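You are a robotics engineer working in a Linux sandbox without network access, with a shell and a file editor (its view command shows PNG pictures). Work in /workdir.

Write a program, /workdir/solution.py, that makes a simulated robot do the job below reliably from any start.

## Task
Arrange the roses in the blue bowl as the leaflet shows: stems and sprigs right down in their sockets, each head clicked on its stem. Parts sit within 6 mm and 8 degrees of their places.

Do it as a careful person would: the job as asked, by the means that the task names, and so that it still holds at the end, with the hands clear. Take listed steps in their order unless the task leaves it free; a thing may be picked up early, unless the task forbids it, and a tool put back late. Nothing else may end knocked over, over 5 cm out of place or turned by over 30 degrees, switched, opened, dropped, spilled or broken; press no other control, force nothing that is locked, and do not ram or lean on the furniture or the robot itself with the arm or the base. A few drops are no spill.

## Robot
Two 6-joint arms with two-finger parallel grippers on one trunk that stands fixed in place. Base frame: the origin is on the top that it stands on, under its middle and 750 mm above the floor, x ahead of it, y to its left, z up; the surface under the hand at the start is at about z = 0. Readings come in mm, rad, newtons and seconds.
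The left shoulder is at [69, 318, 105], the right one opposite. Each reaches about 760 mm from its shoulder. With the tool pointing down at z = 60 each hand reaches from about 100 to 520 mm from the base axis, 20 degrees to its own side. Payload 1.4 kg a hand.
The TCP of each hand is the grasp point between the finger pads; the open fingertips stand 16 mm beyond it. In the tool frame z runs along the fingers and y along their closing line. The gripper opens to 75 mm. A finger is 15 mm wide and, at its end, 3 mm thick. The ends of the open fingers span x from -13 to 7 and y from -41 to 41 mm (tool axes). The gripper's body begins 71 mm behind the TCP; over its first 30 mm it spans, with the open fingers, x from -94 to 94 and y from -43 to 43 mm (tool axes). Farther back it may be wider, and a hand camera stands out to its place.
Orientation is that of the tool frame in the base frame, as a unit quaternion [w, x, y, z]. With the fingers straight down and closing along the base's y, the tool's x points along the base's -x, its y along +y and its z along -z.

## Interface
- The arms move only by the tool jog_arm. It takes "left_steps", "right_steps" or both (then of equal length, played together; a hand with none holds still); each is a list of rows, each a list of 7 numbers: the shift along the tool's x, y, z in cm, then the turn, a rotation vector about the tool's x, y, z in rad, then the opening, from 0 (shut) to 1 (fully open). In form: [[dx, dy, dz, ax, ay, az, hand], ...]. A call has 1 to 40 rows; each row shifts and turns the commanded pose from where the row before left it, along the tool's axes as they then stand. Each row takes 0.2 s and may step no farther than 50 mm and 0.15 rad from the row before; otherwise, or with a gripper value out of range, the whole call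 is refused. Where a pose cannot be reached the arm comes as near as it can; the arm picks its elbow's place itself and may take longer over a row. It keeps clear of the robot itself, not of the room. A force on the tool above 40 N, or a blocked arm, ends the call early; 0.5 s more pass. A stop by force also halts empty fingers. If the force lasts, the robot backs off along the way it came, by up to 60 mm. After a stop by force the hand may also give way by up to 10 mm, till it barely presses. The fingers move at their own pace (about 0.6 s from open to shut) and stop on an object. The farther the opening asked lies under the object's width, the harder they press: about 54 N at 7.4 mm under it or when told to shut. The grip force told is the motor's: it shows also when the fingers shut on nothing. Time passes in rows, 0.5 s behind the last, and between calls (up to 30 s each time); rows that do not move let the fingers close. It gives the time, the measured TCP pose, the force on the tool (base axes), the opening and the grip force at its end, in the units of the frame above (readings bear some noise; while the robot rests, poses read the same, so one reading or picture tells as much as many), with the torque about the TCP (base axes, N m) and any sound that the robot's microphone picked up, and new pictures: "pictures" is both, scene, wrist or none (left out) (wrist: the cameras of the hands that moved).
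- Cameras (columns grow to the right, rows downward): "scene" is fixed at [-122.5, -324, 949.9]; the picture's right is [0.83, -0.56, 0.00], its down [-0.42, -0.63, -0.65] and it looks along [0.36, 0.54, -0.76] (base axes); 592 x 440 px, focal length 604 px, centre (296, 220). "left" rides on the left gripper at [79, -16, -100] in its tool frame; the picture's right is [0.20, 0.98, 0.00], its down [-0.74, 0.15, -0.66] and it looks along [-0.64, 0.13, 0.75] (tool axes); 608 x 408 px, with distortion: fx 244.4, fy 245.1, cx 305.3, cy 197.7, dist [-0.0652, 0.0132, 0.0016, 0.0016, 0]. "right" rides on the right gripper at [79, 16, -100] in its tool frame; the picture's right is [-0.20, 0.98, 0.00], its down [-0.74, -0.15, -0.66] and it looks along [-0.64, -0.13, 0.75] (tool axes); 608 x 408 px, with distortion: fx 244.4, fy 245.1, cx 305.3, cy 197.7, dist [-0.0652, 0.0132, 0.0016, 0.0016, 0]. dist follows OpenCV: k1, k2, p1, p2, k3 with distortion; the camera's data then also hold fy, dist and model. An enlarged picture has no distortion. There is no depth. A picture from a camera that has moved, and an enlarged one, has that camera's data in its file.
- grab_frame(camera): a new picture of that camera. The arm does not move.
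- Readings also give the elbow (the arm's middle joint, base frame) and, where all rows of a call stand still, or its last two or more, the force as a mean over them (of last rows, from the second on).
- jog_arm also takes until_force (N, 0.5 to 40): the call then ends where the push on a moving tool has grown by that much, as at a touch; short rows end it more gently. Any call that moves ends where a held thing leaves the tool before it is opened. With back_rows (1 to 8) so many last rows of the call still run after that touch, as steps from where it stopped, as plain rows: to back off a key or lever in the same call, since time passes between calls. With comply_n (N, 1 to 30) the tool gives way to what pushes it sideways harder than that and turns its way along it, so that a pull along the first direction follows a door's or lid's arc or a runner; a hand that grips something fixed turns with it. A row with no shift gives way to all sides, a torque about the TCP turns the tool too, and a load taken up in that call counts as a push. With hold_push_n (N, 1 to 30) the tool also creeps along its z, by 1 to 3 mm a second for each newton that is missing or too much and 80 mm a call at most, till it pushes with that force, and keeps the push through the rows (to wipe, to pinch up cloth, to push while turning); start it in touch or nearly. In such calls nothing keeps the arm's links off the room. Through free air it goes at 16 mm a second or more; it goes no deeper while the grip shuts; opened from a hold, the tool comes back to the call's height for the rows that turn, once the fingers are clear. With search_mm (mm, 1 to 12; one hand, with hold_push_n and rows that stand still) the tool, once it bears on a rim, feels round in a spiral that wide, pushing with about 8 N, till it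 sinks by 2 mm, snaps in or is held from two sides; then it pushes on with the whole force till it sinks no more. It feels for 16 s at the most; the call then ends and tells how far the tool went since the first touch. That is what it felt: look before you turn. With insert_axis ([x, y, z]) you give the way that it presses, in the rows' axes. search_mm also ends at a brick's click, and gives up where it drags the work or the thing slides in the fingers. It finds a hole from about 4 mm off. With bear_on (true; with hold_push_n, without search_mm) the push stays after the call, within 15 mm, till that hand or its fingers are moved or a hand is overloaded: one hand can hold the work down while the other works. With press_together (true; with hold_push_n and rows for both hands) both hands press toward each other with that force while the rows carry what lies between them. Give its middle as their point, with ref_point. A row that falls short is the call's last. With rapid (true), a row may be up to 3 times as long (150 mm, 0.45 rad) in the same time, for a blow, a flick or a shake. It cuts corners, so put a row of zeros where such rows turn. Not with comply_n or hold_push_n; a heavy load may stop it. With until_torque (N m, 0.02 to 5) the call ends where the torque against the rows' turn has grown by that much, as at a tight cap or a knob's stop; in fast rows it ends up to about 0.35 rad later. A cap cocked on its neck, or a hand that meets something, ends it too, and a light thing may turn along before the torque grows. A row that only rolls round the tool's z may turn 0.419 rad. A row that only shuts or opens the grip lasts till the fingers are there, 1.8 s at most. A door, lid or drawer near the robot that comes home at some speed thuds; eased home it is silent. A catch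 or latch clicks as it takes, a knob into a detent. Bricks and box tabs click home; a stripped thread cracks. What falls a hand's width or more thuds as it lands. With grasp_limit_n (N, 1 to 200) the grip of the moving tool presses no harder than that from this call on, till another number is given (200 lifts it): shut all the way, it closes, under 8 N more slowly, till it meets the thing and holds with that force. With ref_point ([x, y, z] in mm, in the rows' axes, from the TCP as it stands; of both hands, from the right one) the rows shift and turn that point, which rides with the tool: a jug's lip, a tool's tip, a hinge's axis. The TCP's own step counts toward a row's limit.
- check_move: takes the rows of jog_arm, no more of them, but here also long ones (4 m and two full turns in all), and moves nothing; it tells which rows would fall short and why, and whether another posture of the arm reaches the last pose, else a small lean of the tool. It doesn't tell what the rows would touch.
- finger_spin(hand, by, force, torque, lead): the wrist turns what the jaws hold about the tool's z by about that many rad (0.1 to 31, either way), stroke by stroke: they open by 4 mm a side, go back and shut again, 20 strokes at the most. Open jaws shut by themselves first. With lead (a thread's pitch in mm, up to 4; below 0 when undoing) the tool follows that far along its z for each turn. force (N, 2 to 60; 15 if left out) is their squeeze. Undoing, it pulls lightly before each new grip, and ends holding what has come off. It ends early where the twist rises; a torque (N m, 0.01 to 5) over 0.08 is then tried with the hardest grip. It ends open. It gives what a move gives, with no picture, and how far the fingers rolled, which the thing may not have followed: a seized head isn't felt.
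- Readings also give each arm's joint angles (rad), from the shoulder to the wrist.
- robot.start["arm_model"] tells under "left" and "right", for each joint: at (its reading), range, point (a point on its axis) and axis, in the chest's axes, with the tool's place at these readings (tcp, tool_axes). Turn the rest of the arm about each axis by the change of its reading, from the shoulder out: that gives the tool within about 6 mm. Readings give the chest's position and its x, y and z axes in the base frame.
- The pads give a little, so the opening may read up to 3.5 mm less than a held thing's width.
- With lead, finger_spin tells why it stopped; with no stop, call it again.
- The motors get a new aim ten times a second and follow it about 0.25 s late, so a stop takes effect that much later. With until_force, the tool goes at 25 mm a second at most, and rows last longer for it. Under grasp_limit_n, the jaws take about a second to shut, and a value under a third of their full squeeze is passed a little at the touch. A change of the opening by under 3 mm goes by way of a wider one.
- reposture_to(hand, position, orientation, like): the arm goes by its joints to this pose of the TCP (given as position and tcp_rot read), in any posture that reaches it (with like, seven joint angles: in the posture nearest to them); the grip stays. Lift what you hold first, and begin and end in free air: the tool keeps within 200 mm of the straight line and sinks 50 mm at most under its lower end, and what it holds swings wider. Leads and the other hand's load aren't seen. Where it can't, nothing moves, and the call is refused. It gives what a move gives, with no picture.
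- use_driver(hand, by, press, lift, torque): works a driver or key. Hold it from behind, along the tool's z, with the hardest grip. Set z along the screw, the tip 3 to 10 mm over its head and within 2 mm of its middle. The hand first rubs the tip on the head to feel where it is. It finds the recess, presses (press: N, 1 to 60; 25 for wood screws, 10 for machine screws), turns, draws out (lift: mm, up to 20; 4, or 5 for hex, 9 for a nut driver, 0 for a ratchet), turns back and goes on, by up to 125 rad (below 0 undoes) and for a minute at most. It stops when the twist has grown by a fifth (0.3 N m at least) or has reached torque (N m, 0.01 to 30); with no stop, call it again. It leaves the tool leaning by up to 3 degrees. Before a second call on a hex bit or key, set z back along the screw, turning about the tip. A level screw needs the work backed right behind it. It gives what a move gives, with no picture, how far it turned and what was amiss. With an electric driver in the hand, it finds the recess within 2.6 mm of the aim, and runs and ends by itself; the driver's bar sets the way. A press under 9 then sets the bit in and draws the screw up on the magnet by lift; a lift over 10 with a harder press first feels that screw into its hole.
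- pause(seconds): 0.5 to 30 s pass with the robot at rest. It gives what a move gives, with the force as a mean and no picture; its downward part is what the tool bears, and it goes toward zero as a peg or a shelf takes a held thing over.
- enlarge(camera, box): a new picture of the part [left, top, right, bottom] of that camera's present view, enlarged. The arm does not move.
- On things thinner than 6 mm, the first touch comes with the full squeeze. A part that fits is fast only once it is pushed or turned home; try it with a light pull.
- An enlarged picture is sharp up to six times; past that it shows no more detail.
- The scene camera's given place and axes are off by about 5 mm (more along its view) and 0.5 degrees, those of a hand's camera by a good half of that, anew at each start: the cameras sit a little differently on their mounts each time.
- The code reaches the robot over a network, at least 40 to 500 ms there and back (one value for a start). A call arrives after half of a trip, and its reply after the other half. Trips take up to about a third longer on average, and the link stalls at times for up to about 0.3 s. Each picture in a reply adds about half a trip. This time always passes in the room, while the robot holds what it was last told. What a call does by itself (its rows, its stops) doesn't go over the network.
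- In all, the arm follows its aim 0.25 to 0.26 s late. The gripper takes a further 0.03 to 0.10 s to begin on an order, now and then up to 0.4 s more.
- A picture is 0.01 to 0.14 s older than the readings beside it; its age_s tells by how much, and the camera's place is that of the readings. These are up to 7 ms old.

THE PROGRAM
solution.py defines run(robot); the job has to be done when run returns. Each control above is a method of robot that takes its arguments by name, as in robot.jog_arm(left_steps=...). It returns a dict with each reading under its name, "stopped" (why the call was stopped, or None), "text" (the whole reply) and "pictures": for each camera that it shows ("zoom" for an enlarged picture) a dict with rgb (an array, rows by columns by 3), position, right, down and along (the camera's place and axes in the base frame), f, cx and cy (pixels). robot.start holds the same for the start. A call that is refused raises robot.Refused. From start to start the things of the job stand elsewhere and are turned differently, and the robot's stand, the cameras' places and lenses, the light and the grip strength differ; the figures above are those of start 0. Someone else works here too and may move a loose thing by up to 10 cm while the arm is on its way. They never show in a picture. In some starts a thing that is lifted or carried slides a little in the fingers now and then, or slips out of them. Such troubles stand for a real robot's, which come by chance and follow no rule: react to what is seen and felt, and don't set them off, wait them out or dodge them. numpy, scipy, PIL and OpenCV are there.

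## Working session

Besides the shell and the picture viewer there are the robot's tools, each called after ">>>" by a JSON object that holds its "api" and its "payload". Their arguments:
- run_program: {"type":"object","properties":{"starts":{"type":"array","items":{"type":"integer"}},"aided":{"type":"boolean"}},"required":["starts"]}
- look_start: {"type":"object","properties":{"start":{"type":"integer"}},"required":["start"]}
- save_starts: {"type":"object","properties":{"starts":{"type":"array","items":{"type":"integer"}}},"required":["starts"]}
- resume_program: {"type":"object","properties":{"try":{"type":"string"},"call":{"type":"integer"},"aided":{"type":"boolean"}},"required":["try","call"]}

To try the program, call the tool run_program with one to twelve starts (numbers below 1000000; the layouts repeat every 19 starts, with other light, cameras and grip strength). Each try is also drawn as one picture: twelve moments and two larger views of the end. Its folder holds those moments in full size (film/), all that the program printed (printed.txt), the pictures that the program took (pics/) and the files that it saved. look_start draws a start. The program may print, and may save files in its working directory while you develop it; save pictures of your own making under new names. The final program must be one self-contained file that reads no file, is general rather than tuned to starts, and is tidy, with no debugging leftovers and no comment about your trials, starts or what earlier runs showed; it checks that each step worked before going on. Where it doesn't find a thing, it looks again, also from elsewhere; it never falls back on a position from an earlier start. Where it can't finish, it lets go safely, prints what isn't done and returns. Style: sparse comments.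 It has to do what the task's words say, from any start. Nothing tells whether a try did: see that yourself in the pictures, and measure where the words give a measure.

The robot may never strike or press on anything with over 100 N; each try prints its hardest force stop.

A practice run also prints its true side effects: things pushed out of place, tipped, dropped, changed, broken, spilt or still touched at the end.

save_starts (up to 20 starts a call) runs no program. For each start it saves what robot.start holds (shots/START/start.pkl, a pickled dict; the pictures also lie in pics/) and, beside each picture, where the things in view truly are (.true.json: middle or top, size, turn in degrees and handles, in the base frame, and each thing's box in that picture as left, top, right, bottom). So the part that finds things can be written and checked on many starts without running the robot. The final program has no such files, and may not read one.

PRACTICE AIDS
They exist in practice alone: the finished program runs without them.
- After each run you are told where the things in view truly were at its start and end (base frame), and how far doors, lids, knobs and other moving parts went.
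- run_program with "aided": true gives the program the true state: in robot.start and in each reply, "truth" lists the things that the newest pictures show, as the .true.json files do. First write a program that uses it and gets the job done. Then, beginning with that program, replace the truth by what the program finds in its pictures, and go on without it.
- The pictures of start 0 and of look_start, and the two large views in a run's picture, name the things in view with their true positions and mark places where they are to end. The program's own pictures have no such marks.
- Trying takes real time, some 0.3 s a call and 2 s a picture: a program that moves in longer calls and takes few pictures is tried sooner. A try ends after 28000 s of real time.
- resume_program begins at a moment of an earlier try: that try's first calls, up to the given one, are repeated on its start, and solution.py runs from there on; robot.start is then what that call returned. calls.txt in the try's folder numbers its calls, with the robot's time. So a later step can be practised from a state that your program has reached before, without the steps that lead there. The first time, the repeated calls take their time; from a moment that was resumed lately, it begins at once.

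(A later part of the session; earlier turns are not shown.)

```bash
cd /workdir && cat src/c_view.py
```

```text
# ---------------------------------------------------------------- pictures

def picture_pose(picture):
    R = Rotation.from_matrix(np.c_[picture['right'], picture['down'], picture['along']]).as_matrix()
    return frame(R, picture['position'])


class View:
    """An undistorted picture with its camera's true pose, and maps of the colours that matter."""

    def __init__(self, picture, pose, gains=1.):
        self.rgb, self.f, self.pose, self.gains = picture['rgb'], picture['f'], pose, gains
        self.centre = vec(picture['cx'], picture['cy']) - .5
        self.size = vec(*self.rgb.shape[1::-1])
        self.screens, self.arm = MAST, None

    @property
    def eye(self):
        return self.pose[:3, 3]

    def pixel(self, points, pose=None):
        pose = self.pose if pose is None else pose
        c = (points - pose[:3, 3]) @ pose[:3, :3]
        return self.f * c[..., :2] / np.maximum(c[..., 2:], 1) + self.centre

    def scale(self, points):
        return self.f / np.maximum((points - self.eye) @ self.pose[:3, 2], 1)

    def ray(self, pixels):
        xy = (pixels - self.centre) / self.f
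        return unit(xy @ self.pose[:3, :2].T + self.pose[:3, 2])

    def on_level(self, pixels, z):
        d = self.ray(pixels)
        return self.eye + d * ((z - self.eye[2]) / d[..., 2])[..., None]

    def contains(self, pixels, border=2):
        return np.all((pixels > border) & (pixels < self.size - 1 - border), axis=-1)

    def sees(self, points):
        return self.contains(self.pixel(points)) & ~screened(points, self.eye, self.screens).any(1)

    def open_range(self, screens):
        """For each pixel, how far one sees before one of the screens comes."""
        u, v = np.meshgrid(*(np.arange(2.5, n + 2.5, 6) for n in self.size))
        reach = hits(self.eye, self.ray(np.c_[u.ravel(), v.ravel()]), screens).min(1).reshape(u.shape)
        return np.float32(reach).repeat(6, 0).repeat(6, 1)

    def sample(self, image, pixels):
        return map_coordinates(image, [pixels[..., 1], pixels[..., 0]], order=1, mode='nearest')

    @cached_property
    def planes(self):
        r, g, b = cv2.split(cv2.GaussianBlur(self.rgb.astype(np.float32), (0, 0), .6) * np.float32(self.gains))
        return r, g, b, r + g + b + 30

    @cached_property
    def red(self):
        r, g, b, total = self.planes
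        return np.clip((r - np.maximum(g, b)) / total * 4 - .3, 0, 1)

    @cached_property
    def green(self):
        r, g, b, total = self.planes
        return np.clip((g - np.maximum(r, b)) / total * 7, 0, 1)

    @cached_property
    def blue(self):
        r, g, b, total = self.planes
        return np.clip((b - r) / total * 5 - .2, 0, 1)

    @cached_property
    def white(self):
        r, g, b, total = self.planes
        return np.minimum(np.minimum(r, g), b) / 160

    @cached_property
    def light(self):
        return np.log(self.planes[3])

    @cached_property
    def crimson(self):
        r, g, b, total = self.planes
        return np.clip((r - np.maximum(g, b)) / total * 8 - 1.7, 0, 1)

    @cached_property
    def stalk(self):
        valley = cv2.morphologyEx(self.light, cv2.MORPH_BLACKHAT, np.ones((19, 19), np.uint8))
        return np.clip(cv2.dilate(np.minimum(self.green, valley), np.ones((3, 3), np.uint8)) * 3 - .2, 0, 1)

    @cached_property
    def bloom(self):
        r, g, b, total = (cv2.GaussianBlur(plane, (0, 0), 1.5) for plane in self.planes)
        return np.clip(np.minimum((g - np.maximum(r, b)) / total / .012, self.grain / .1 - .5), 0, 1)

    @cached_property
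    def grain(self):
        return cv2.GaussianBlur(abs(self.light - cv2.GaussianBlur(self.light, (0, 0), 2)), (0, 0), 2)

    @cached_property
    def pale(self):
        r, g, b, total = (cv2.GaussianBlur(plane, (0, 0), 1) for plane in self.planes)
        cool, leafy = (b - r) / total, (2 * g - r - b) / total
        tests = [(.02 - cool) / .012, (cool + .075) / .025, (.05 - abs(leafy)) / .02, self.grain / .03 - .3]
        return np.clip(np.min(tests, axis=0), 0, 1)

    def edges(self, points, outward, tangents, maps, reach, least=.12):
        """Looks along each outline point's normal, reach mm either way, for the fall of its colour map."""
        at = self.pixel(points)
        n = unit((self.pixel(points + .1 * tangents) - at)[:, ::-1] * [1, -1])
        n *= np.sign(dot(n, self.pixel(points + .1 * outward) - at))[:, None]
        span = max(reach * np.median(self.scale(points)), 2)
        step = max(.5, span / 20)
        offsets = np.arange(-span - 3 * step, span + 3.1 * step, step)
        probes = at[:, None] + offsets[:, None] * n[:, None]
        profile = np.zeros(probes.shape[:2])
        for name in set(maps):
            profile[maps == name] = self.sample(getattr(self, name), probes[maps == name])
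        blur = max(.8, span / 8) / step
        fall = -2.5 * blur * gaussian_filter1d(profile, blur, axis=1, order=1, mode='nearest')
        k = np.argmax((fall * np.exp(-.5 * (offsets / span) ** 2))[:, 1:-1], 1) + 1
        a, b, c = (fall[np.arange(len(k)), k + j] for j in (-1, 0, 1))
        d = offsets[k] + step * np.clip((a - c) / (2 * np.minimum(a - 2 * b + c, -1e-9)), -1, 1)
        good = (b > least) & (abs(d) < span) & self.contains(at, span / 2 + 2)
        return at + n * d[:, None], n, good * np.clip(b / .4, 0, 1)


# ---------------------------------------------------------------- the bowl

Socket = namedtuple('Socket', 'colour line radius bore')
BOARD_Z, RIM_Z, RIM_OUT, RIM_IN = 8., 78.6, 62., 57.8
BOWL_MIDDLE = vec(0, 0, 85)


def bowl_sockets():
    """The sockets in the bowl's own frame; each line starts at the mouth and points out of it."""
    rings = (('red', 16.2, 96.8, 12, 6.08, 3.85, 0), ('white', 42., 93.8, 30, 6.45, 4.1, 60), ('green', 44.9, 93.8, 30, 5.15, 3.1, 0))
    return [Socket(colour, Line(out * spread + z * UP, out * np.sin(lean * DEG) + UP * np.cos(lean * DEG)), radius, bore)
            for colour, spread, z, lean, radius, bore, first in rings for out in heading((first + vec(0, 120, 240)) * DEG)]


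SOCKETS = bowl_sockets()
TUBES = np.array([capsule(s.line.at(-2), s.line.at(-40), s.radius + .7) for s in SOCKETS])


def bowl_outline(eye):
    """The visible edges of the bowl, in its own frame: points, outward normals, tangents and colour maps."""
    pieces = []

    def add(points, outward, tangents, colour, keep, tube=-1):
        n = len(points)
        pieces.append([np.broadcast_to(x, (n, 3))[keep] for x in (points, outward, tangents)]
                      + [np.full(n, x)[keep] for x in (colour, tube)])

    def over_rim(points):
        sight = unit(eye - points)
        return norm((points + sight * ((RIM_Z - points[:, 2:]) / sight[:, 2:]))[:, :2], axis=1)

    out = heading(np.arange(0, 360, 4) * DEG)
    along = np.cross(UP, out)
    sight = unit(eye - out * RIM_OUT - RIM_Z * UP)
    add(out * RIM_OUT + RIM_Z * UP, out, along, 'blue', dot(sight, out) < .45 * abs(sight[:, 2]))
    add(out * RIM_IN + RIM_Z * UP, -out, along, 'blue', (dot(sight, out) > 0) & (sight[:, 2] > .1))
    foot = out * 45.7 + 11.4 * UP
    add(foot, out, along, 'blue', (over_rim(foot) > RIM_OUT + 6) & (dot(eye - foot, out) > 0))
    ring = heading(np.arange(16) * np.pi / 8)[:, :2]
    for i, (colour, line, radius, bore) in enumerate(SOCKETS):
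        out = ring @ normals(line.axis)
        along, sight = np.cross(line.axis, out), unit(eye - line.foot)
        top = sight @ line.axis
        add(line.foot + out * radius, out, along, colour, (out @ sight < 0) & (top > -.05), i)
        add(line.foot + out * bore, -out, along, 'light', (out @ sight > 0) & (top > .4), i)
        toward = across(eye - line.foot, line.axis)
        k = min(radius / norm(toward), 1)
        for sign in (1, -1):
            side = sign * np.cross(line.axis, unit(toward)) * np.sqrt(1 - k * k) + unit(toward) * k
            points = line.at(-np.linspace(2, 23, 8)) + side * radius
            add(points, side, line.axis, colour, ((points[:, 2] > RIM_Z) | (over_rim(points) < RIM_IN - 1)) & (top < .95), i)
    points, outward, tangents, maps, tube = (np.concatenate(x) for x in zip(*pieces))
    keep = ~(screened(points, eye, TUBES) & (tube[:, None] != np.arange(9))).any(1)
    return points[keep], outward[keep], tangents[keep], maps[keep]


def placed_outline(view, bowl):
    points, outward, tangents, maps = bowl_outline(apply(inverse(bowl), view.eye))
    return apply(bowl, points), outward @ bowl[:3, :3].T, tangents @ bowl[:3, :3].T, maps


def match_bowl(view, bowl, reach):
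    """The picture shift that lays the bowl's outline best on its colours, and its score."""
    points, outward, _, maps = placed_outline(view, bowl)
    scale = view.scale(apply(bowl, BOWL_MIDDLE))
    shrink = min(1, .8 / scale)
    n = int(reach * scale * shrink) + 1
    score = np.zeros((2 * n + 1, 2 * n + 1), np.float32)
    for name, weight in (('red', 1), ('green', 1), ('blue', 1), ('white', .7)):
        image = np.pad(cv2.resize(getattr(view, name), None, fx=shrink, fy=shrink, interpolation=cv2.INTER_AREA), 2 * n, 'edge')
        image = cv2.GaussianBlur(image, (0, 0), .8)
        for sign in (1, -1):
            at = (view.pixel((points - 2 * sign * outward)[maps == name]) + .5) * shrink + n
            for x, y in np.clip(at, 0, vec(*image.shape[::-1]) - 2 * n - 1).astype(int):
                score += sign * weight * image[y:y + 2 * n + 1, x:x + 2 * n + 1]
    return score.max(), (vec(*np.unravel_index(score.argmax(), score.shape)[::-1]) - n) / shrink


def swing_to_bowl(view, bowl, reach):
    """Turns a roughly known camera till the bowl lies where the picture shows it."""
    middle, start, tries = apply(bowl, BOWL_MIDDLE), view.pose, []
    sight = unit(middle - view.eye)
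    for roll in (-.09, -.045, 0, .045, .09):
        for nearer in (-12, 0, 12):
            view.pose = screw(sight * nearer, sight * roll, start[:3, 3]) @ start
            tries.append((*match_bowl(view, bowl, reach), view.pose))
    _, shift, view.pose = max(tries, key=lambda t: t[0])
    at = view.pixel(middle)
    view.pose = screw(0, turn_onto(view.ray(at + shift), view.ray(at)), view.eye) @ view.pose


def blue_spots(view):
    """Places on the table that may be the bowl's middle, the bluest first."""
    x, y = np.meshgrid(np.arange(100, 620, 4.), np.arange(-450, 500, 4.))
    grid = np.stack([x, y, np.full(x.shape, 65.)], -1)
    pixels = view.pixel(grid)
    blue = (view.sample(view.blue, pixels) > .6) * view.contains(pixels).astype(np.float32)
    score = cv2.GaussianBlur(blue, (0, 0), 11)
    peaks = (score == maximum_filter(score, 15)) & (score > .04)
    return grid[peaks][np.argsort(-score[peaks])[:4]] + 20 * UP


def place_bowl(view, spot):
    """The upright pose near a spot in which the bowl best matches the view."""
    bowl = frame(p=spot * [1, 1, 0])
    for reach, turns in ((36, range(0, 120, 12)), (6, range(-8, 9, 2))):
        tries = [bowl @ frame(rot(UP * turn * DEG)) for turn in turns]
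        (_, shift), bowl = max(((match_bowl(view, b, reach), b) for b in tries), key=lambda t: t[0][0])
        middle = apply(bowl, BOWL_MIDDLE)
        bowl = screw(view.on_level(view.pixel(middle) + shift, middle[2]) - middle) @ bowl
    return bowl


def register(view, bowl, reaches=(2.5, 1.5, 1), spread=(3, 1.5)):
    """Moves the view's pose till the bowl's edges fit. Gives its covariance about the bowl's middle, or None."""
    middle, start = apply(bowl, BOWL_MIDDLE), view.pose
    prior = np.diag(np.repeat([spread[0], spread[1] * DEG], 3) ** -2.)
    x = np.zeros(6)
    for reach in reaches:
        outline = placed_outline(view, bowl)
        seen = view.sees(outline[0])
        if seen.sum() < 40:
            view.pose = start
            return None
        points, outward, tangents, maps = (a[seen] for a in outline)
        found, n, strength = view.edges(points, outward, tangents, maps, reach)
        scale = view.scale(points)
        for _ in range(3):
            r = np.array([dot(view.pixel(points, screw(y[:3], y[3:], middle) @ start) - found, n) / scale
                          for y in x + np.r_[np.zeros((1, 6)), 1e-4 * np.eye(6)]])
            J, r = (r[1:] - r[0]).T / 1e-4, r[0]
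            w = strength / (1 + (r / (reach / 4)) ** 2) / .6 ** 2
            information = J.T @ (J * w[:, None]) + prior
            x = x - np.linalg.solve(information, J.T @ (w * r) + prior @ x)
        view.pose = screw(x[:3], x[3:], middle) @ start
    fits = (strength > 0) & (abs(r) < np.maximum(.35, .8 / scale))
    if fits.mean() < .5 or fits.sum() < 40:
        view.pose = start
        return None
    return np.linalg.inv(information - .99 * prior)


def white_balance(view, bowl):
    """Gains that make the white sockets white."""
    lines = [s.line.moved(bowl) for s in SOCKETS if s.colour == 'white']
    pixels = view.pixel(np.concatenate([line.at(-np.arange(11.)) + 6 * unit(across(view.eye - line.foot, line.axis)) for line in lines]))
    colours = np.stack([view.sample(plane, pixels) for plane in view.planes[:3]], 1) / view.gains + 1
    return np.clip(1 / np.median(colours / colours.mean(1, keepdims=True), axis=0), .92, 1.08)


# ---------------------------------------------------------------- rods

def trace_rod(view, line, radius, span, reach, colour='green', swing=None):
    """Finds a rod near the line, between two distances along it.

    Gives a mark (distance along, side direction, offset that way, error) for each end of the stretch seen, or none.
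    """
    s = np.linspace(*span, 25)
    points = line.at(s)
    side = unit(np.cross(line.axis, view.eye - line.foot))
    seen = view.sees(points)
    if seen.sum() < 6:
        return []
    s, points = s[seen], points[seen]
    step = .25
    offsets = np.arange(-reach - radius - 2, reach + radius + 2.01, step)
    strip = view.sample(getattr(view, colour), view.pixel(points[:, None] + offsets[:, None] * side))
    blur = max(.35, .8 / np.median(view.scale(points))) / step
    slope = 2.5 * blur * gaussian_filter1d(strip, blur, axis=1, order=1, mode='nearest')
    k = int(round(radius / step))
    left, right = np.clip(slope[:, :-2 * k], -.2, .4), np.clip(-slope[:, 2 * k:], -.2, .4)
    ridge, middles = (left + right) / 2 + np.minimum(left, right) / 2, offsets[k:-k]
    u = (s - s.mean()) / (s[-1] - s[0])
    swing = min(2 * reach, (swing or .2) * (s[-1] - s[0]))
    swings = np.arange(-swing, swing + .01, 2 * step)
    index = np.arange(len(middles))[:, None, None] + np.rint(swings[:, None] * u / step).astype(int)
    score = ridge[np.arange(len(s)), np.clip(index, 0, len(middles) - 1)].mean(2)
    liked = score * (1 - .3 * (middles[:, None] / reach) ** 2 - .15 * (swings / swing) ** 2)
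    i, j = np.unravel_index(liked.argmax(), liked.shape)
    if score[i, j] < .15:
        return []
    middle = points + np.outer(middles[i] + swings[j] * u, side)
    signs, u2 = np.repeat([1., -1.], len(s)), np.tile(u, 2)
    outward = np.outer(signs, side)
    skin = np.tile(middle, (2, 1)) + outward * radius
    found, n, strength = view.edges(skin, outward, line.axis, np.full(len(skin), colour), .9)
    at = view.pixel(skin)
    r = dot(found - at, n) / dot(view.pixel(skin + side) - at, n)
    J, x = np.c_[np.ones(len(r)), u2, signs], np.zeros(3)
    for _ in range(4):
        w = strength / (1 + ((r - J @ x) / .2) ** 2)
        x = np.linalg.solve(J.T @ (J * w[:, None]) + np.diag([.1, .05, 1]), J.T @ (w * r))
    if min(w[signs > 0].sum(), w[signs < 0].sum()) < .15 * len(s):
        return []
    return [(s[e], side, middles[i] + x[0] + (swings[j] + x[1]) * u[e], .15) for e in (0, -1)]


def bend_line(line, marks, pivot, spread, tilt, slide):
    """The likeliest line, given marks (distance along, direction, offset, error) and its spreads at the pivot."""
    u, v = normals(line.axis)
    rows, values = list(np.diag(1 / vec(spread, spread, tilt, tilt, slide))), [0] * 5
    for s, side, offset, error in marks:
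        rows.append(np.r_[np.kron([1, s - pivot], [side @ u, side @ v]), side @ line.axis] / error)
        values.append(offset / error)
    a, b, c, d, e = np.linalg.lstsq(np.array(rows), np.array(values), rcond=None)[0]
    axis = unit(line.axis + c * u + d * v)
    return Line(line.at(pivot + e) + a * u + b * v - pivot * axis, axis)


def aligned(view, line, marks):
    """The line as this one view's marks would have it."""
    return bend_line(line, marks, np.mean([m[0] for m in marks]), 10, .1 if len(marks) > 1 else 1e-3, 1e-3)


def end_mark(view, line, seen, s, way, reach, radius, colour='green', width=1., error=.4):
    """A mark for the end at s of the rod that shows along the line 'seen'; radius is that of a flat end."""
    sight = unit(line.at(s) - view.eye)
    overhang = way * radius * abs(sight @ line.axis) / norm(np.cross(sight, line.axis))
    t = rod_end(view, seen, s + overhang, way, reach, colour, width)
    if t is None:
        return []
    direction = unit(across(line.axis, sight))
    return [(s, direction, (seen.at(t - overhang) - line.at(s)) @ direction, error)]


def rod_end(view, line, s, way, reach, colour='green', width=1.):
    """Where, within reach of s, the rod ends in that way (+1 or -1) along the line; None if no end shows."""
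    t = s + way * np.arange(-reach - 2, reach + 2.01, .25)
    side = unit(np.cross(line.axis, view.eye - line.foot))
    points = line.at(t)
    if view.sees(points[::4]).mean() < .6:
        return None
    profile = view.sample(getattr(view, colour), view.pixel(points[:, None] + np.outer([-width, 0, width], side))).mean(1)
    fall = -7.5 * gaussian_filter1d(profile, 3, order=1, mode='nearest') * view.contains(view.pixel(points))
    k = np.argmax(fall * (1 - .4 * ((t - s) / (reach + 2)) ** 2))
    return t[k] if fall[k] > .15 and abs(t[k] - s) <= reach else None
```

```bash
cd /workdir && cat src/d_plan.py src/e_find.py
```

```text
# ---------------------------------------------------------------- parts and room to move

Kind = namedtuple('Kind', 'name length radius grip width depth shape')
# radius: of its green shaft; grip: where along it the fingers hold it, and its width there;
# depth: how far it slides onto its seat; shape: capsules (from, to, radius)
STEM = Kind('stem', 122, 3, 95, 6, 28.6, ((3, 119, 3),))
SPRIG = Kind('sprig', 120, 2.25, 106, 32, 28.6, ((2, 95, 2.5), (104, 104, 16)))
RED = Kind('red head', 44, 5.5, 28, 49, 9, ((5, 12, 6), (27, 27, 24)))
WHITE = RED._replace(name='white head')
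HEADS = (RED, WHITE)
FOLDED = vec(-.45, .25, 1.2, 0, 0)
LEVERS = vec(450, 450, 350, 240, 170, 110)
MAST = np.array([capsule(vec(0, 0, 10), vec(0, 0, 60), 52), capsule(vec(0, 0, 90), vec(-190, 0, 630), 38)])


class Part:
    def __init__(self, kind, line):
        self.kind, self.line = kind, line

    @property
    def upright(self):
        return self.line.axis[2] > .95

    @property
    def spot(self):
        return self.line.at(self.kind.grip)

    @property
    def bottom(self):
        return min(self.line.at(s)[2] - r for a, b, r in self.kind.shape for s in (a, b))

    def capsules(self):
        return np.array([capsule(self.line.at(a), self.line.at(b), r) for a, b, r in self.kind.shape])

    def moved(self, T):
        return Part(self.kind, self.line.moved(T))


class Room:
    """What an arm must keep clear of. Outside the surveyed box there may be low things, and the leaflet stands behind it."""

    def __init__(self, capsules, box, floor=BOARD_Z):
        self.capsules, self.box, self.floor = np.concatenate([MAST, *capsules]), box, floor

    def gaps(self, centres):
        x, y, z = np.moveaxis(centres, -1, 0)
        (_, right), (far, left) = self.box
        beside = np.maximum(np.minimum(y - right, left - y), z - 110)
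        behind = far + .42 * z - x
        return np.minimum.reduce([capsule_gaps(centres, self.capsules).min(-1), z - self.floor, beside, behind])

    def clearance(self, arm, q, opening, held=None):
        """The least gap for each set of joint angles; all but the fingers and the held part need 6 mm more."""
        frames, read, shape = arm.frames(q), arm.links(q), arm.shape(opening)
        groups = [(i, c, 6 * (k > 0)) for k, (i, c) in enumerate(shape[:4])]
        if held:
            groups.append((5, moved_capsules(arm.tool, held.capsules()), 0))
        gaps = []
        for link, capsules, spare in groups:
            centres, radii = beads(capsules)
            gap = self.gaps(apply(frames[link], centres))
            if link == 5:  # the robot guards itself by the poses that it reads
                gap = np.minimum(gap, capsule_gaps(apply(read[5], centres), np.r_[shape[5][1], MAST]).min(-1))
                gap = np.minimum(gap, capsule_gaps(apply(inverse(read[1]) @ read[5], centres), shape[4][1])[..., 0])
            gaps.append((gap - radii - spare).min(1))
        return np.min(gaps, axis=0)

    def rate(self, arm, poses, shifts, opening, held=None):
        """How good each tool pose is, together with its shifted copies: above 0 is feasible."""
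        q = np.array([arm.joints_for(frame(p=shift) @ poses) for shift in shifts])
        score = np.minimum(arm.margin(q).min(0) * 100 - 4, 20)
        for joints in q:
            alive = score > 0
            if alive.any():
                score[alive] = np.minimum(score[alive], self.clearance(arm, joints[alive], opening, held))
        return score

    def route(self, arm, goal):
        """Way points in joint angles from the arm's place to the goal, or None. Two trees grow toward each other."""
        opening, ends = max(arm.width, arm.opening), np.array([arm.q, goal])
        gaps = self.clearance(arm, ends, opening, arm.held)
        if not gaps[1] > 0:
            LOG('route ends', arm.name, gaps, goal)  #dev
            return None

        def advance(a, b, spare):
            n = int(norm((b - a) * LEVERS) / 14) + 1
            path = a + np.arange(1, n + 1)[:, None] / n * (b - a)
            wanted = np.minimum(spare, (gaps - 2.5 + norm((path[:, None] - ends) * LEVERS, axis=2) * spare / 250).min(1))
            for k in range(0, n, 12):
                free = self.clearance(arm, path[k:k + 12], opening, arm.held) >= wanted[k:k + 12]
                if not free.all():
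                    return (path[k + free.argmin() - 2] if k + free.argmin() > 1 else None), False
            return b, True

        def grow(tree, target, spare):
            way = min(tree, key=lambda w: norm((w[-1] - target) * LEVERS))
            q, arrived = advance(way[-1], target, spare)
            if q is not None:
                tree.append(way + [q])
            return q, arrived

        random, lift = np.random.default_rng(0), vec(0, -1, 0, 0, 0, 0)
        trees = [[ends[0]]], [[ends[1]]]
        for k in range(600):
            spare, side = (18 if k < 300 else 8), k % 2
            target = ends[side] + lift * .12 * (k // 2)
            if k > 9:
                near = trees[side][random.integers(len(trees[side]))][-1]
                target = near + (random.normal(0, 1, 6) + lift * .7) * random.uniform(20, 130) / LEVERS
            if arm.margin(target) < .03:
                continue
            q, _ = grow(trees[side], target, spare)
            if q is not None and grow(trees[1 - side], q, spare)[1]:
                way, short = trees[0][-1] + trees[1][-1][-2::-1], []
                while len(way) > 1:
                    way = way[next((i for i in range(len(way) - 1, 1, -1) if advance(way[0], way[i], spare)[1]), 1):]
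                    short.append(way[0])
                LOG('route', arm.name, gaps, k, len(short)) if k > 9 else 0  #dev
                return short
        LOG('no route', arm.name, gaps, ends)  #dev
        return None


def hand_poses(line, s, tilt, count=24):
    """Tool poses all round a part, with the TCP at s and the fingers tilted from the way to its foot."""
    e = heading(np.arange(count) * 2 * np.pi / count)[:, :2] @ normals(line.axis)
    x = e * np.cos(tilt) - line.axis * np.sin(tilt)
    z = -e * np.sin(tilt) - line.axis * np.cos(tilt)
    return frame(np.stack([x, np.cross(z, x), z], -1), line.at(s))


def aimed_poses(arm, eyes, target, wide):
    """Tool poses, many for each place of the camera, that show the target beside or, unless wide, between the fingers."""
    sight, lens = unit(target - eyes), inverse(arm.true_mount())
    down = unit(across(UP, sight))
    spots = [vec(x, -.35, 1) for x in (-.25, 0, .25)]
    if not wide:
        spots += [vec(x, -.4, 1) for x in (-.6, .6)] + [apply(lens, z * UP) for z in (20, 0, -20)]
    turns = np.array([rot(UP * roll) @ rot(turn_onto(spot, UP)) for roll in (-1.5, -1, -.6, -.2, .2, .6, 1, 1.5) for spot in spots])
    R = np.stack([np.cross(down, sight), down, sight], -1)
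    return frame(R[:, None] @ turns, eyes[:, None]) @ lens


def viewpoint(arm, target, room, quality, wide=False):
    """The joint angles from which the arm's camera has the best view of the target, and how good that is."""
    a, e, d = (g.ravel() for g in np.meshgrid(np.arange(0, 360, 10) * DEG, vec(-12, -3, 6, 15, 25, 37, 50, 62, 75) * DEG, [230, 290, 350]))
    eyes = target + (heading(a) * np.cos(e)[:, None] + np.outer(np.sin(e), UP)) * d[:, None]
    eyes = eyes[(room.gaps(eyes) > 35) & (norm(eyes - arm.pivots[1], axis=1) < 580)]
    worth = quality(eyes)
    order = np.argsort(-worth)
    best = (-np.inf, None)
    for k in range(0, len(order), 24):
        batch = order[k:k + 24]
        if worth[batch[0]] <= best[0] + .1:
            break
        q = arm.joints_for(aimed_poses(arm, eyes[batch], target, wide))
        score = worth[batch, None] + np.minimum(arm.margin(q) - .25, 0) - .04 * abs(q - arm.q).sum(-1)
        score = np.where(arm.margin(q) > .06, score, -np.inf)
        rows, columns = np.indices(score.shape)[0, :, :6].ravel(), np.argsort(-score, axis=1)[:, :6].ravel()
        alive = score[rows, columns] > best[0]
        q, score = q[rows, columns][alive], score[rows, columns][alive]
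        if len(q):
            folded = np.c_[q[:, :1], np.tile(FOLDED, (len(q), 1))]
            gap = np.min([room.clearance(arm, q + u * (folded - q), 75) for u in (0, .12, .3, .6)], axis=0)
            score = np.where(gap > 14, score + np.minimum(gap - 35, 0) / 40, -np.inf)
            if score.max() > best[0]:
                best = score.max(), q[score.argmax()]
    return best


def openness(eyes, points, blockers, greens):
    """For each eye, the share of the points that it sees, less a part for those with something green behind them."""
    count = len(eyes)
    eyes, points = (x.reshape(-1, 3) for x in np.broadcast_arrays(eyes[:, None], points))
    seen = ~screened(points, eyes, blockers).any(1)
    muddled = screened(points, 2 * points - eyes, greens).any(1)
    return (seen * (1 - .5 * muddled)).reshape(count, -1).mean(1)


# ---------------------------------------------------------------- finding parts

PETALS = np.array([(12, 6), (17, 13), (26, 24), (33, 21), (38, 16), (43, 9)], float)
HEAD_COLOURS = {RED: 'crimson', WHITE: 'pale'}


def best_line(score, line, pivot, spread, tilt):
    """The line near this one with the highest score(points at the pivot, axes), by a random search that narrows."""
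    random = np.random.default_rng(0)
    middles, axes = line.at(pivot)[None], line.axis[None]
    for width in .65 ** np.arange(7):
        parents = random.integers(len(middles), size=300)
        middles = np.r_[middles, middles[parents] + random.normal(0, width, (300, 3)) * spread]
        axes = np.r_[axes, unit(axes[parents] + random.normal(0, width, (300, 3)) * tilt)]
        scores = score(middles, axes)
        keep = np.argsort(-scores)[:20]
        middles, axes = middles[keep], axes[keep]
    return scores.max(), Line(middles[0] - pivot * axes[0], axes[0])


def match_head(views, part, spread, tilt):
    """The line near the part's on which a head's outline and neck best match the views, with a score up to 1."""
    s, r = PETALS.T - [[part.kind.grip], [0]]
    sights = [unit(part.spot - view.eye) for view in views]
    rings = [heading(np.arange(20) * np.pi / 10)[:, :2] @ normals(sight) for sight in sights]
    seen = [view.sees(part.spot + 23 * ring) for view, ring in zip(views, rings)]

    def score(middles, axes):
        total = np.zeros(len(axes))
        for view, sight, ring, shown in zip(views, sights, rings, seen):
            if shown.sum() > 4:
                out, image = ring[shown], getattr(view, HEAD_COLOURS[part.kind])
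                a = (axes @ out.T)[..., None]
                k = np.argmax(s * a + r * np.sqrt(1 - a * a), -1)[..., None]
                rim = middles[:, None] + s[k] * axes[:, None] + r[k] * unit(out - a * axes[:, None])
                total += sum(-np.sign(d) * view.sample(image, view.pixel(rim + d * out)).sum(1) for d in (-4.5, -1.5, 1.5, 4.5)) / 2
                bare = np.clip((axes @ sight + .6) * 5, 0, 1) * shown.mean()
                total += 4 * bare * (view.sample(view.green, view.pixel(middles - (part.kind.grip - 6) * axes)) - .25)
        return total / max(np.sum(seen), 12)

    return best_line(score, part.line, part.kind.grip, spread, tilt)


class Survey:
    """Views that vote on what is at a point. Pixels that a known thing explains do not count."""

    def __init__(self, views, solids, known, low, high):
        self.views = views
        self.ranges = [view.open_range(np.concatenate([view.screens, solids])) for view in views]
        self.grid = np.stack(np.meshgrid(*(np.arange(a, b, 3, np.float32) for a, b in zip(low, high)), indexing='ij'), -1)
        self.explain(known)

    def explain(self, capsules):
        for view, reach in zip(self.views, self.ranges):
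            reach[np.isfinite(view.open_range(widened(capsules, 3)))] = 0

    def poll(self, points, colour):
        flat = np.float32(points).reshape(-1, 3)
        votes, count = np.zeros((2, len(flat)), np.float32)
        for view, reach in zip(self.views, self.ranges):
            c = (flat - np.float32(view.eye)) @ np.float32(view.pose[:3, :3])
            u, v = np.rint(c[:, :2] * (view.f / np.maximum(c[:, 2:], 1)) + np.float32(view.centre)).astype(np.int32).T
            k = np.flatnonzero((u >= 0) & (v >= 0) & (u < view.size[0]) & (v < view.size[1]))
            k = k[np.einsum('ij,ij->i', c[k], c[k]) < reach[v[k], u[k]] ** 2]
            votes[k] += getattr(view, colour)[v[k], u[k]]
            count[k] += 1
        return (votes / np.maximum(count + .3, 3)).reshape(points.shape[:-1])

    def heads(self, kind, most):
        plane = self.grid[:, :, 0] * [1, 1, 0] + 32 * UP
        votes = self.poll(plane, HEAD_COLOURS[kind]) ** 2
        blobs = cv2.GaussianBlur(votes, (0, 0), 4) - .7 * cv2.GaussianBlur(votes, (0, 0), 10)
        peaks = (blobs == maximum_filter(blobs, 15)) & (blobs > .1)
        found = []
        for spot in plane[peaks][np.argsort(-blobs[peaks])[:most + 2]]:
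            part = Part(kind, Line(spot - kind.grip * UP, UP))
            standing, line = match_head(self.views, part, vec(5, 5, 3), 0)
            lying, other = match_head(self.views, Part(kind, line), 4, 1.5)
            LOG('head', kind.name, spot, standing, line.foot, lying, other.axis)  #dev
            found.append((lying, other) if lying > standing + .05 and other.axis[2] < .8 else (standing, line))
        return [Part(kind, line) for score, line in sorted(found, key=lambda f: -f[0])[:most] if score > .25]

    def rods(self, most):
        points, found = self.grid.reshape(-1, 3), []
        votes, alive = np.zeros(len(points), np.float32), np.arange(len(points))
        directions, steps = sphere(700)[:350], np.arange(-32, 33, 4.)
        for _ in range(most + 4):
            votes[alive] = self.poll(points[alive], 'stalk')
            alive = alive[votes[alive] > .3]
            volume = votes.reshape(self.grid.shape[:3])
            seeds = alive[votes[alive] > .55]
            if len(found) == most or not len(seeds):
                break
            seeds = points[seeds[::len(seeds) // 400 + 1]]
            index = (seeds[:, None, None] + directions[:, None] * steps[:, None] - points[0]) / 3
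            runs = map_coordinates(volume, np.moveaxis(index, -1, 0), order=0).mean(2)
            i, j = np.unravel_index(runs.argmax(), runs.shape)
            if runs[i, j] < .5:
                break
            score, part = self.rod_along(Line(seeds[i], directions[j]))
            LOG('rod', runs[i, j], score, part.kind.name, part.line.foot, part.line.axis)  #dev
            if score > .4:
                found.append(part)
                self.explain(part.capsules())
            else:
                gone = Line(seeds[i], directions[j]).gap(points[alive]) < 9
                votes[alive[gone]], alive = 0, alive[~gone]
        return found

    def rod_along(self, line):
        """The stem or sprig that best matches the votes along a line, with a score up to 1."""
        def votes(middles, axes):
            return self.poll(middles[:, None] + axes[:, None] * np.arange(-35, 36, 5.)[:, None], 'stalk').mean(1)

        _, line = best_line(votes, line, 0, 2, .08)
        feet = [(foot, way) for foot in np.arange(-130, 131, 2.) for way in (1, -1)]
        if line.axis[2] > .96:
            foot = line.at((73 - line.foot[2]) / line.axis[2]) - (73 - BOARD_Z) * UP
            line, feet = best_line(votes, Line(foot, UP), 65, vec(2, 2, 0), 0)[1], [(0, 1)]
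        t = np.arange(-280, 281, 2.)
        ring = line.at(t)[:, None] + 10 * heading(np.arange(8) * np.pi / 4)[:, :2] @ normals(line.axis)
        core, skin, bloom = self.poll(line.at(t), 'stalk'), self.poll(ring, 'stalk').mean(1), self.poll(ring, 'bloom').mean(1)
        tries = []
        for foot, way in feet:
            def mean(values, a, b):
                return values[abs((t - foot) * way - (a + b) / 2) <= (b - a) / 2].mean()

            score = mean(core, 24, 84) - mean(skin, 30, 70) + .25 * (mean(core, 2, 20) - mean(core, -20, -4) - mean(core, 126, 142))
            score += min(0, line.at(vec(foot, foot + 120 * way))[:, 2].min() + 3) / 30
            bushy = mean(bloom, 96, 116) - mean(bloom, 30, 70)
            found = Line(line.at(foot), way * line.axis)
            tries += [(score + .3 * mean(core, 102, 120) - .3 * bushy, Part(STEM, found)), (score + .1 + .5 * bushy, Part(SPRIG, found))]
        return max(tries, key=lambda t: t[0])


# ---------------------------------------------------------------- measuring parts

def sight_foot(view, part, reach):
    """Marks for the lower end of a held part."""
    line, radius = part.line, part.kind.radius
    if part.kind in HEADS:
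        marks = trace_rod(view, line, radius, (1, 7), reach, swing=.2)
        marks = [(s, side, offset, .3) for s, side, offset, _ in marks]
    else:
        marks = trace_rod(view, line, radius, (5, 60), reach)
    return marks and marks + end_mark(view, line, aligned(view, line, marks), 0, -1, reach + 2, radius)


def sight_stem(view, line):
    """Marks for the upper end of a stem in its socket."""
    marks = trace_rod(view, line, STEM.radius, (78, 111), 7, swing=.1)
    return marks and marks + end_mark(view, line, aligned(view, line, marks), STEM.length, 1, 4, 0, width=.5)


def facing(sides):
    """The sine of the widest angle between the directions in which views have measured."""
    return max((norm(np.cross(a, b)) for a in sides for b in sides), default=0)


def sight_loose(view, part):
    """A loose part's line, corrected by a close view, or None if it is not there."""
    line, kind = part.line, part.kind
    if kind in HEADS:
        score, line = match_head([view], part, vec(5, 5, 0), 0)
        LOG('sight', score, line.foot - part.line.foot)  #dev
        return line if score > .2 and norm(line.foot - part.line.foot) < 14 else None
    marks = trace_rod(view, line, kind.radius, (30, 108 if kind is STEM else 80), 10, swing=.08 if part.upright else .25)
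    if not marks:
        return None
    line = aligned(view, line, marks)
    LOG('sight', line.at(kind.grip) - part.spot)  #dev
    return line.slid(0) if not part.upright else Line(line.at(kind.grip) - kind.grip * part.line.axis, part.line.axis)


def peg_first(view, line):
    """Whether the line of a stem starts at its thin peg instead of its foot; None if the view does not tell."""
    ends = [rod_end(view, line, s, way, 12, width=.5) for s, way in ((0, -1), (STEM.length, 1))]
    if None in ends:
        return None
    side = unit(np.cross(line.axis, view.eye - line.foot))
    widths = [view.sample(view.green, view.pixel(line.at(end + way * vec(*s))[:, None] + np.outer(np.arange(-4.5, 4.6, .25), side))).mean()
              for end, way in zip(ends, (1, -1)) for s in ((3, 4.5, 6), (13, 16, 19))]
    taper = widths[0] / (widths[1] + .01) - widths[2] / (widths[3] + .01)
    LOG('peg', ends, widths, taper)  #dev
    return taper < 0 if abs(taper) > .12 else None
```

```bash
cd /workdir && sed -n 1,300p src/f_job.py
```

```text
# ---------------------------------------------------------------- the job

Plan = namedtuple('Plan', 'score arm part pose opening way')
STEPS = ((STEM, (0, 1, 2)), (STEM, (3, 4, 5)), (SPRIG, (6, 7, 8)), (RED, (0, 1, 2)), (WHITE, (3, 4, 5)))
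# where a survey looks, from the bowl (x, y toward the arm's side, z), and from where (turn, elevation)
SURVEY = (((0, 0, 85), 0, 50), ((0, 0, 85), 35, 40), ((0, 0, 85), -35, 40), ((140, 70, 30), 0, 75), ((140, -70, 30), 0, 65), ((-130, 0, 30), 0, 65))
RISE, HOVER, RETREAT = 60, 22, 52


class Job:
    def __init__(self, robot):
        self.robot = robot
        self.arms = left, right = Arm(robot, 'left'), Arm(robot, 'right')
        left.mate, right.mate = right, left
        self.scene = picture_pose(robot.start['pictures']['scene'])
        self.loose, self.placed, self.holders, self.gains = [], {}, [], {}
        self.bowl = self.box = self.origin = self.tried = None
        self.floor = 165
        self.random = np.random.default_rng(0)

    # -------- what stands where

    @property
    def middle(self):
        return apply(self.bowl, BOWL_MIDDLE)

    @property
    def carrier(self):
        return next((arm for arm in self.arms if arm.held), None)

    def seat(self, slot):
        """The line from where a part's foot enters its seat."""
        kind, index = slot
        return self.placed[STEM, index].line.slid(STEM.length) if kind in HEADS else SOCKETS[index].line.moved(self.bowl)

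    def seated(self, slot):
        return Part(slot[0], self.seat(slot).slid(-slot[0].depth))

    def bowl_body(self):
        ring = apply(self.bowl, heading(np.arange(13) * np.pi / 6) * 48 + 66 * UP)
        return np.array([capsule(a, b, 15) for a, b in zip(ring, ring[1:])] + [capsule(self.middle - 60 * UP, self.middle - 58 * UP, 54)])

    def part_capsules(self, without=()):
        return [p.capsules() for p in self.loose + list(self.placed.values()) if p not in without]

    def room(self, arm, without=(), mate=True, floor=None):
        capsules = [self.bowl_body(), moved_capsules(self.bowl, TUBES), *self.holders, *self.part_capsules(without)]
        if mate:
            capsules.append(widened(arm.mate.body(), 8))
            if arm.mate.held:
                capsules.append(arm.mate.carried.capsules())
        return Room(capsules, self.box, self.floor if floor is None else floor)

    # -------- moving

    def travel(self, arm, goal, insist=True):
        """Goes to the goal by a free way; if need be, the other arm is sent off first."""
        way = self.room(arm).route(arm, goal)
        if way is None and insist and not arm.mate.held:
            self.park(arm.mate)
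            way = self.room(arm).route(arm, goal)
        if way is not None:
            arm.follow(way)
        elif insist:
            raise Trouble('no free way for the %s arm' % arm.name)
        return way is not None

    def park(self, arm):
        away = np.sign(arm.pivots[0, 1])
        goal = np.r_[away * (1 if away * self.middle[1] > 0 else .2), FOLDED]
        return norm(arm.q - goal) < .15 or self.travel(arm, goal, False)

    def make_way(self, arm, joints):
        """Sends the other arm off if it stands near these joint angles."""
        if Room([arm.mate.body()], self.box, -1000).clearance(arm, np.array(joints), 75, arm.held).min() < 30:
            self.park(arm.mate)

    # -------- looking

    def look(self, arm, point=None, radius=None, without=(), tag=''):
        """An enlarged picture round a point, or a whole one, from an arm's camera or else the scene camera."""
        name, pose = (arm.name, arm.camera) if arm else ('scene', self.scene)
        lens = self.robot.start['pictures'][name]
        size = vec(*lens['rgb'].shape[1::-1])
        at, half = size / 2, size / 2
        if point is not None:
            c = apply(inverse(pose), point)
            K = np.array([[lens['f'], 0, lens['cx']], [0, lens.get('fy', lens['f']), lens['cy']], [0, 0, 1]], float)
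            half = size * np.clip(lens['f'] * radius / max(c[2], 1) / size[1], 1 / 12, 1 / 2)
            at = cv2.projectPoints(c[None], np.zeros(3), np.zeros(3), K, np.array(lens.get('dist', np.zeros(5)), float))[0].ravel()
            at = np.clip(at, half, size - half)
        picture = self.robot.enlarge(camera=name, box=np.r_[at - half, at + half].tolist())['pictures']['zoom']
        view = View(picture, pose, self.gains.get(arm, 1.))
        view.arm = arm
        held = [a.carried.capsules() for a in self.arms if a.held and a.held not in without]
        bodies = np.concatenate([MAST] + [a.body() for a in self.arms])
        view.screens = np.concatenate([bodies[capsule_gaps(view.eye, bodies) > 8], *held, *self.part_capsules(without)])
        SAVE(self, view, tag)  #dev
        return view

    def fix(self, view, rough=0):
        """Registers a view on the bowl and calibrates its camera by that."""
        before = view.pose
        if rough:
            swing_to_bowl(view, self.bowl, rough)
        covariance = register(view, self.bowl, *(((4, 3, 2, 1.5, 1), (20, 8)) if rough else ((3, 2, 1),)))
        moved = norm(apply(view.pose @ inverse(before), self.middle) - self.middle)
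        LOG('fix', view.arm and view.arm.name, rough, covariance is not None, moved) if covariance is None or moved > 3 else 0  #dev
        if covariance is None or (view.arm and len(view.arm.fixes) > 4 and moved > 14):
            view.pose = before
            return False
        if view.arm:
            view.arm.learn(view.pose, self.middle, covariance)
        else:
            self.scene = view.pose
        if view.arm not in self.gains:
            self.gains[view.arm] = white_balance(view, self.bowl)
        return True

    def face(self, arm, target, turn, elevation, distance=290):
        """Brings the arm's camera to look at the target, turned by that much from the arm's own side."""
        own = rot(UP * turn * DEG) @ unit((arm.pivots[0] - target) * [1, 1, 0])
        wanted = target + distance * (own * np.cos(elevation * DEG) + UP * np.sin(elevation * DEG))
        _, q = viewpoint(arm, target, self.room(arm), lambda eyes: -norm(eyes - wanted, axis=1) / 120, True)
        return q is not None and self.travel(arm, q, False)

    def spot_bowl(self, arm):
        """Searches one camera's picture for the bowl. The first find sets the frame that all is measured in."""
        for spot in blue_spots(self.look(arm)):
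            view = self.look(arm, spot, 100, tag='bowl')
            start, bowl = view.pose, place_bowl(view, spot)
            view.screens = view.screens[view.screens[:, 6] > 25]
            if register(view, bowl, (4, 3, 2, 1.5, 1), (5, 2)) is not None:
                turn = rotvec((start @ inverse(view.pose) @ bowl)[:3, :3])[2]
                if self.bowl is not None:
                    old = rotvec(self.bowl[:3, :3])[2]
                    seen = frame(rot(UP * turn), bowl[:3, 3])
                    new = frame(rot(UP * (old + (turn - old + 60 * DEG) % (120 * DEG) - 60 * DEG)), bowl[:3, 3])
                    for part in self.placed.values():
                        part.line = part.line.moved(new @ inverse(self.bowl))
                    self.bowl = new
                else:
                    self.bowl = seen = frame(rot(UP * turn), bowl[:3, 3])
                    self.box = self.middle[:2] + [[-400, -230], [200, 210]]
                if arm is None:
                    self.scene = seen @ inverse(bowl) @ view.pose
                    self.gains[None] = white_balance(view, bowl)
                LOG('bowl', bowl[:3, 3], turn / DEG)  #dev
                return True
        return False

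    def find_bowl(self):
        if self.bowl is not None:
            for arm in self.arms:
                self.park(arm)
            view = self.look(None, self.middle, 100, tag='bowl')
            if register(view, self.bowl) is not None and norm(apply(view.pose @ inverse(self.scene), self.middle) - self.middle) < 2.5:
                return
        if self.spot_bowl(None):
            return
        for arm in self.arms:
            if self.bowl is None:
                arm.follow([np.r_[-.3 * np.sign(arm.pivots[0, 1]), FOLDED]])
            if (self.bowl is None or self.face(arm, self.middle, 0, 45, 350)) and self.spot_bowl(arm):
                return
        raise Trouble('the bowl is not to be seen')

    def survey(self):
        """Looks over the table from many sides, calibrating the arms on the way, and takes stock of the parts."""
        self.find_bowl()
        self.loose, self.floor, shots = [], 165, []
        for arm in self.arms:
            arm.opening = arm.opening if arm.held else 75
        for arm in self.arms:
            for offset, turn, elevation in SURVEY:
                target = self.bowl[:3, 3] + offset * vec(1, np.sign(arm.pivots[0, 1]), 1)
                if self.face(arm, target, turn + self.random.uniform(-15, 15), elevation):
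                    if arm.shows(arm.pose, self.middle):
                        radius, rough = ((110, 45), (80, 18), (80, 9))[min(len(arm.fixes), 2)]
                        self.fix(self.look(arm, self.middle, radius, tag='cal'), rough)
                    shots.append((self.look(arm, tag='wide'), arm.q))
            self.park(arm)
        if min(len(arm.fixes) for arm in self.arms) < 2:
            raise Trouble('a hand camera does not find the bowl')
        for view, q in shots:
            view.pose = view.arm.true_pose(q) @ view.arm.true_mount()
        views = [view for view, _ in shots] + [self.look(None, self.bowl[:3, 3] + x * EX, r, tag='wide') for x, r in ((70, 190), (-110, 280))]
        self.take_stock(views)

    def take_stock(self, views):
        x, y, _ = self.middle
        known = np.concatenate([moved_capsules(self.bowl, TUBES), *self.part_capsules()])
        survey = Survey(views, self.bowl_body(), known, (20, y - 340, 2), (x + 220, y + 270, 140))
        missing = {kind: sum(len(indices) for k, indices in STEPS if k is kind) - sum(k is kind for k, _ in self.placed)
                   - sum(a.held.kind is kind for a in self.arms if a.held) for kind, _ in STEPS}
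        self.loose = survey.rods(missing[STEM] + missing[SPRIG]) + [p for kind in HEADS for p in survey.heads(kind, missing[kind])]
        self.holders += [capsule(p.line.foot, p.line.at(15), 9)[None] for p in self.loose if p.kind not in HEADS and p.upright]
        spots = np.array([p.line.at(s)[:2] for p in self.loose for s in (0, p.kind.length)] + [self.middle[:2] + 150, self.middle[:2] - 100])
        self.box = np.array([spots.min(0) - 120, np.minimum(spots.max(0) + [40, 60], [x + 225, np.inf])])
        self.floor = BOARD_Z
        STOCK(self)  #dev

    # -------- planning

    def places(self, arm, slot, held):
        """Tool poses that hold the part right down on its seat, and how good they are."""
        kind, seat = slot[0], self.seat(slot)
        R = frame(np.c_[(*normals(held.axis), held.axis)], held.foot)
        turns = rot(np.outer(np.arange(36) * 10 * DEG, seat.axis)) @ np.c_[(*normals(seat.axis), seat.axis)]
        poses = frame(turns, seat.at(-kind.depth)) @ inverse(R)
        room = self.room(arm, [self.placed.get((STEM, slot[1]))], mate=False)
        score = room.rate(arm, poses, np.outer([0, 25, RETREAT], seat.axis), kind.width + 10)
        good = score > 0
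        if good.any():
            near = frame(p=seat.axis * (kind.depth + 8)) @ poses[good]
            sight = self.openness((near @ arm.true_mount())[:, :3, 3], slot) * arm.shows(near, seat.at(-4))
            score[good] *= .35 + .65 * sight
        return poses, score

    def openness(self, eyes, slot, extra=np.zeros((0, 7))):
        kind, index = slot
        points = self.seat(slot).at(vec(-22, -12, -2, 9, 13) if kind in HEADS else vec(3, 10, 20, 32, 45))
        parts = [p.capsules() for key, p in self.placed.items() if key != (STEM, index)]
        tubes = moved_capsules(self.bowl, np.delete(TUBES, index, 0))
        greens = np.concatenate([tubes[-3:], *parts, *[p.capsules() for p in self.loose]])
        return openness(eyes, points, widened(np.concatenate([tubes, extra, *parts]), 6), widened(greens[greens[:, 6] < 20], 5))

    def best_grasp(self, arm, part, poses, opening, way, room):
        scores = room.rate(arm, poses, np.outer([0, RISE / 2, RISE], way), opening)
        return Plan(scores.max(), arm, part, poses[scores.argmax()], opening, way)

    def plan(self, part, slots, arms, way=UP, extra=np.zeros((0, 7))):
        """The best grasp from which a part can go straight to one of the slots, or None."""
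        kind, best = part.kind, None
        for arm in arms:
            room = self.room(arm, [part], False, BOARD_Z if part.upright else min(BOARD_Z, part.bottom - 2))
            room.capsules = np.concatenate([room.capsules, extra])
            for tilt in (36, 44, 28, 52, 60, 20):
                bias = np.exp(-abs(tilt - (44 if kind in HEADS else 34)) / 45 - norm(arm.pivots[0] - self.middle) / 800)
                if best and 20 * bias <= best.score:
                    continue
                poses = hand_poses(part.line, kind.grip, tilt * DEG)
                plan = self.best_grasp(arm, part, poses, min(kind.width + 24, 75), way, room)
                for rank, slot in enumerate(slots):
                    least = best.score if best else 0
                    if plan.score * bias * .7 ** rank > least:
                        score = min(plan.score, self.places(arm, slot, part.line.moved(inverse(plan.pose)))[1].max()) * bias * .7 ** rank
                        best = plan._replace(score=score) if score > least else best
        return best

    def plan_any(self, part):
        """The best grasp from above, whether or not it suits a seat, or None."""
        kind, line = part.kind, part.line
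        if kind in HEADS:
            poses = np.concatenate([hand_poses(line, kind.grip, tilt * DEG) for tilt in range(0, 181, 20)])
            poses, opening = poses @ screw(-5 * UP), 73
        else:
            s = self.random.uniform(45, 65)
            poses = np.concatenate([hand_poses(Line(line.at(s), way * line.axis), 0, tilt * DEG) for way in (1, -1) for tilt in (75, 90, 105)])
            poses, opening = poses @ screw(-9 * UP), 20
        poses = poses[(poses[:, 2, 2] < -.85) | part.upright]
        rooms = [self.room(arm, [part], False, min(BOARD_Z, part.bottom - 12)) for arm in self.arms]
        plans = [self.best_grasp(arm, part, poses, opening, UP, room) for arm, room in zip(self.arms, rooms) if len(poses)]
        return max((plan for plan in plans if plan.score > 0), key=lambda plan: plan.score, default=None)

    # -------- picking

    def fetch(self, kind, slots):
        parts = sorted((p for p in self.loose if p.kind is kind), key=lambda p: (not p.upright, norm(p.spot - self.middle)))
        plans = (self.plan(p, slots, self.arms) for p in parts if p.upright or kind in HEADS)
        plan = next(filter(None, plans), None) or next(filter(None, map(self.plan_any, parts)), None)
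        if plan is None:
            raise Trouble('no %s is within reach' % kind.name if parts else 'no %s is to be seen' % kind.name)
        LOG('plan', kind.name, plan.part.line.foot, plan.score, plan.arm.name, angle(plan.pose[:3, 2], -plan.part.line.axis) / DEG)  #dev
        self.make_way(plan.arm, plan.arm.joints_for(np.array([plan.pose, screw(RISE * UP) @ plan.pose])))
        self.grasp(plan)
        self.loose.remove(plan.part)
        self.origin = plan.part
        plan.arm.back_out()

    def grasp(self, plan):
        arm, part, kind = plan.arm, plan.part, plan.part.kind
        arm.opening = plan.opening
        self.travel(arm, arm.joints_for(screw(RISE * plan.way) @ plan.pose))
        view = self.look(arm, part.line.at(kind.length * .55), 45 if kind in HEADS else 65, [part, arm.mate.held], tag='pre')
        line = sight_loose(view, part)
        if line is None:
            raise Trouble('the %s is not where it was' % kind.name)
        s = (plan.pose[:3, 3] - part.line.foot) @ part.line.axis
        pose = screw(line.at(s) - part.line.at(s), turn_onto(part.line.axis, line.axis), part.line.at(s)) @ plan.pose
        if kind is STEM and not part.upright and not arm.mate.held and peg_first(view, line):
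            line = Line(line.at(kind.length), -line.axis)
        part.line = line
        if not arm.can_play(arm.straight(pose, 12)):
            raise Trouble('the %s arm cannot get at the %s' % (arm.name, kind.name))
        arm.way_out = arm.aim
        if part.upright or arm.mate.held:
            arm.settle(pose, 1.5)
```

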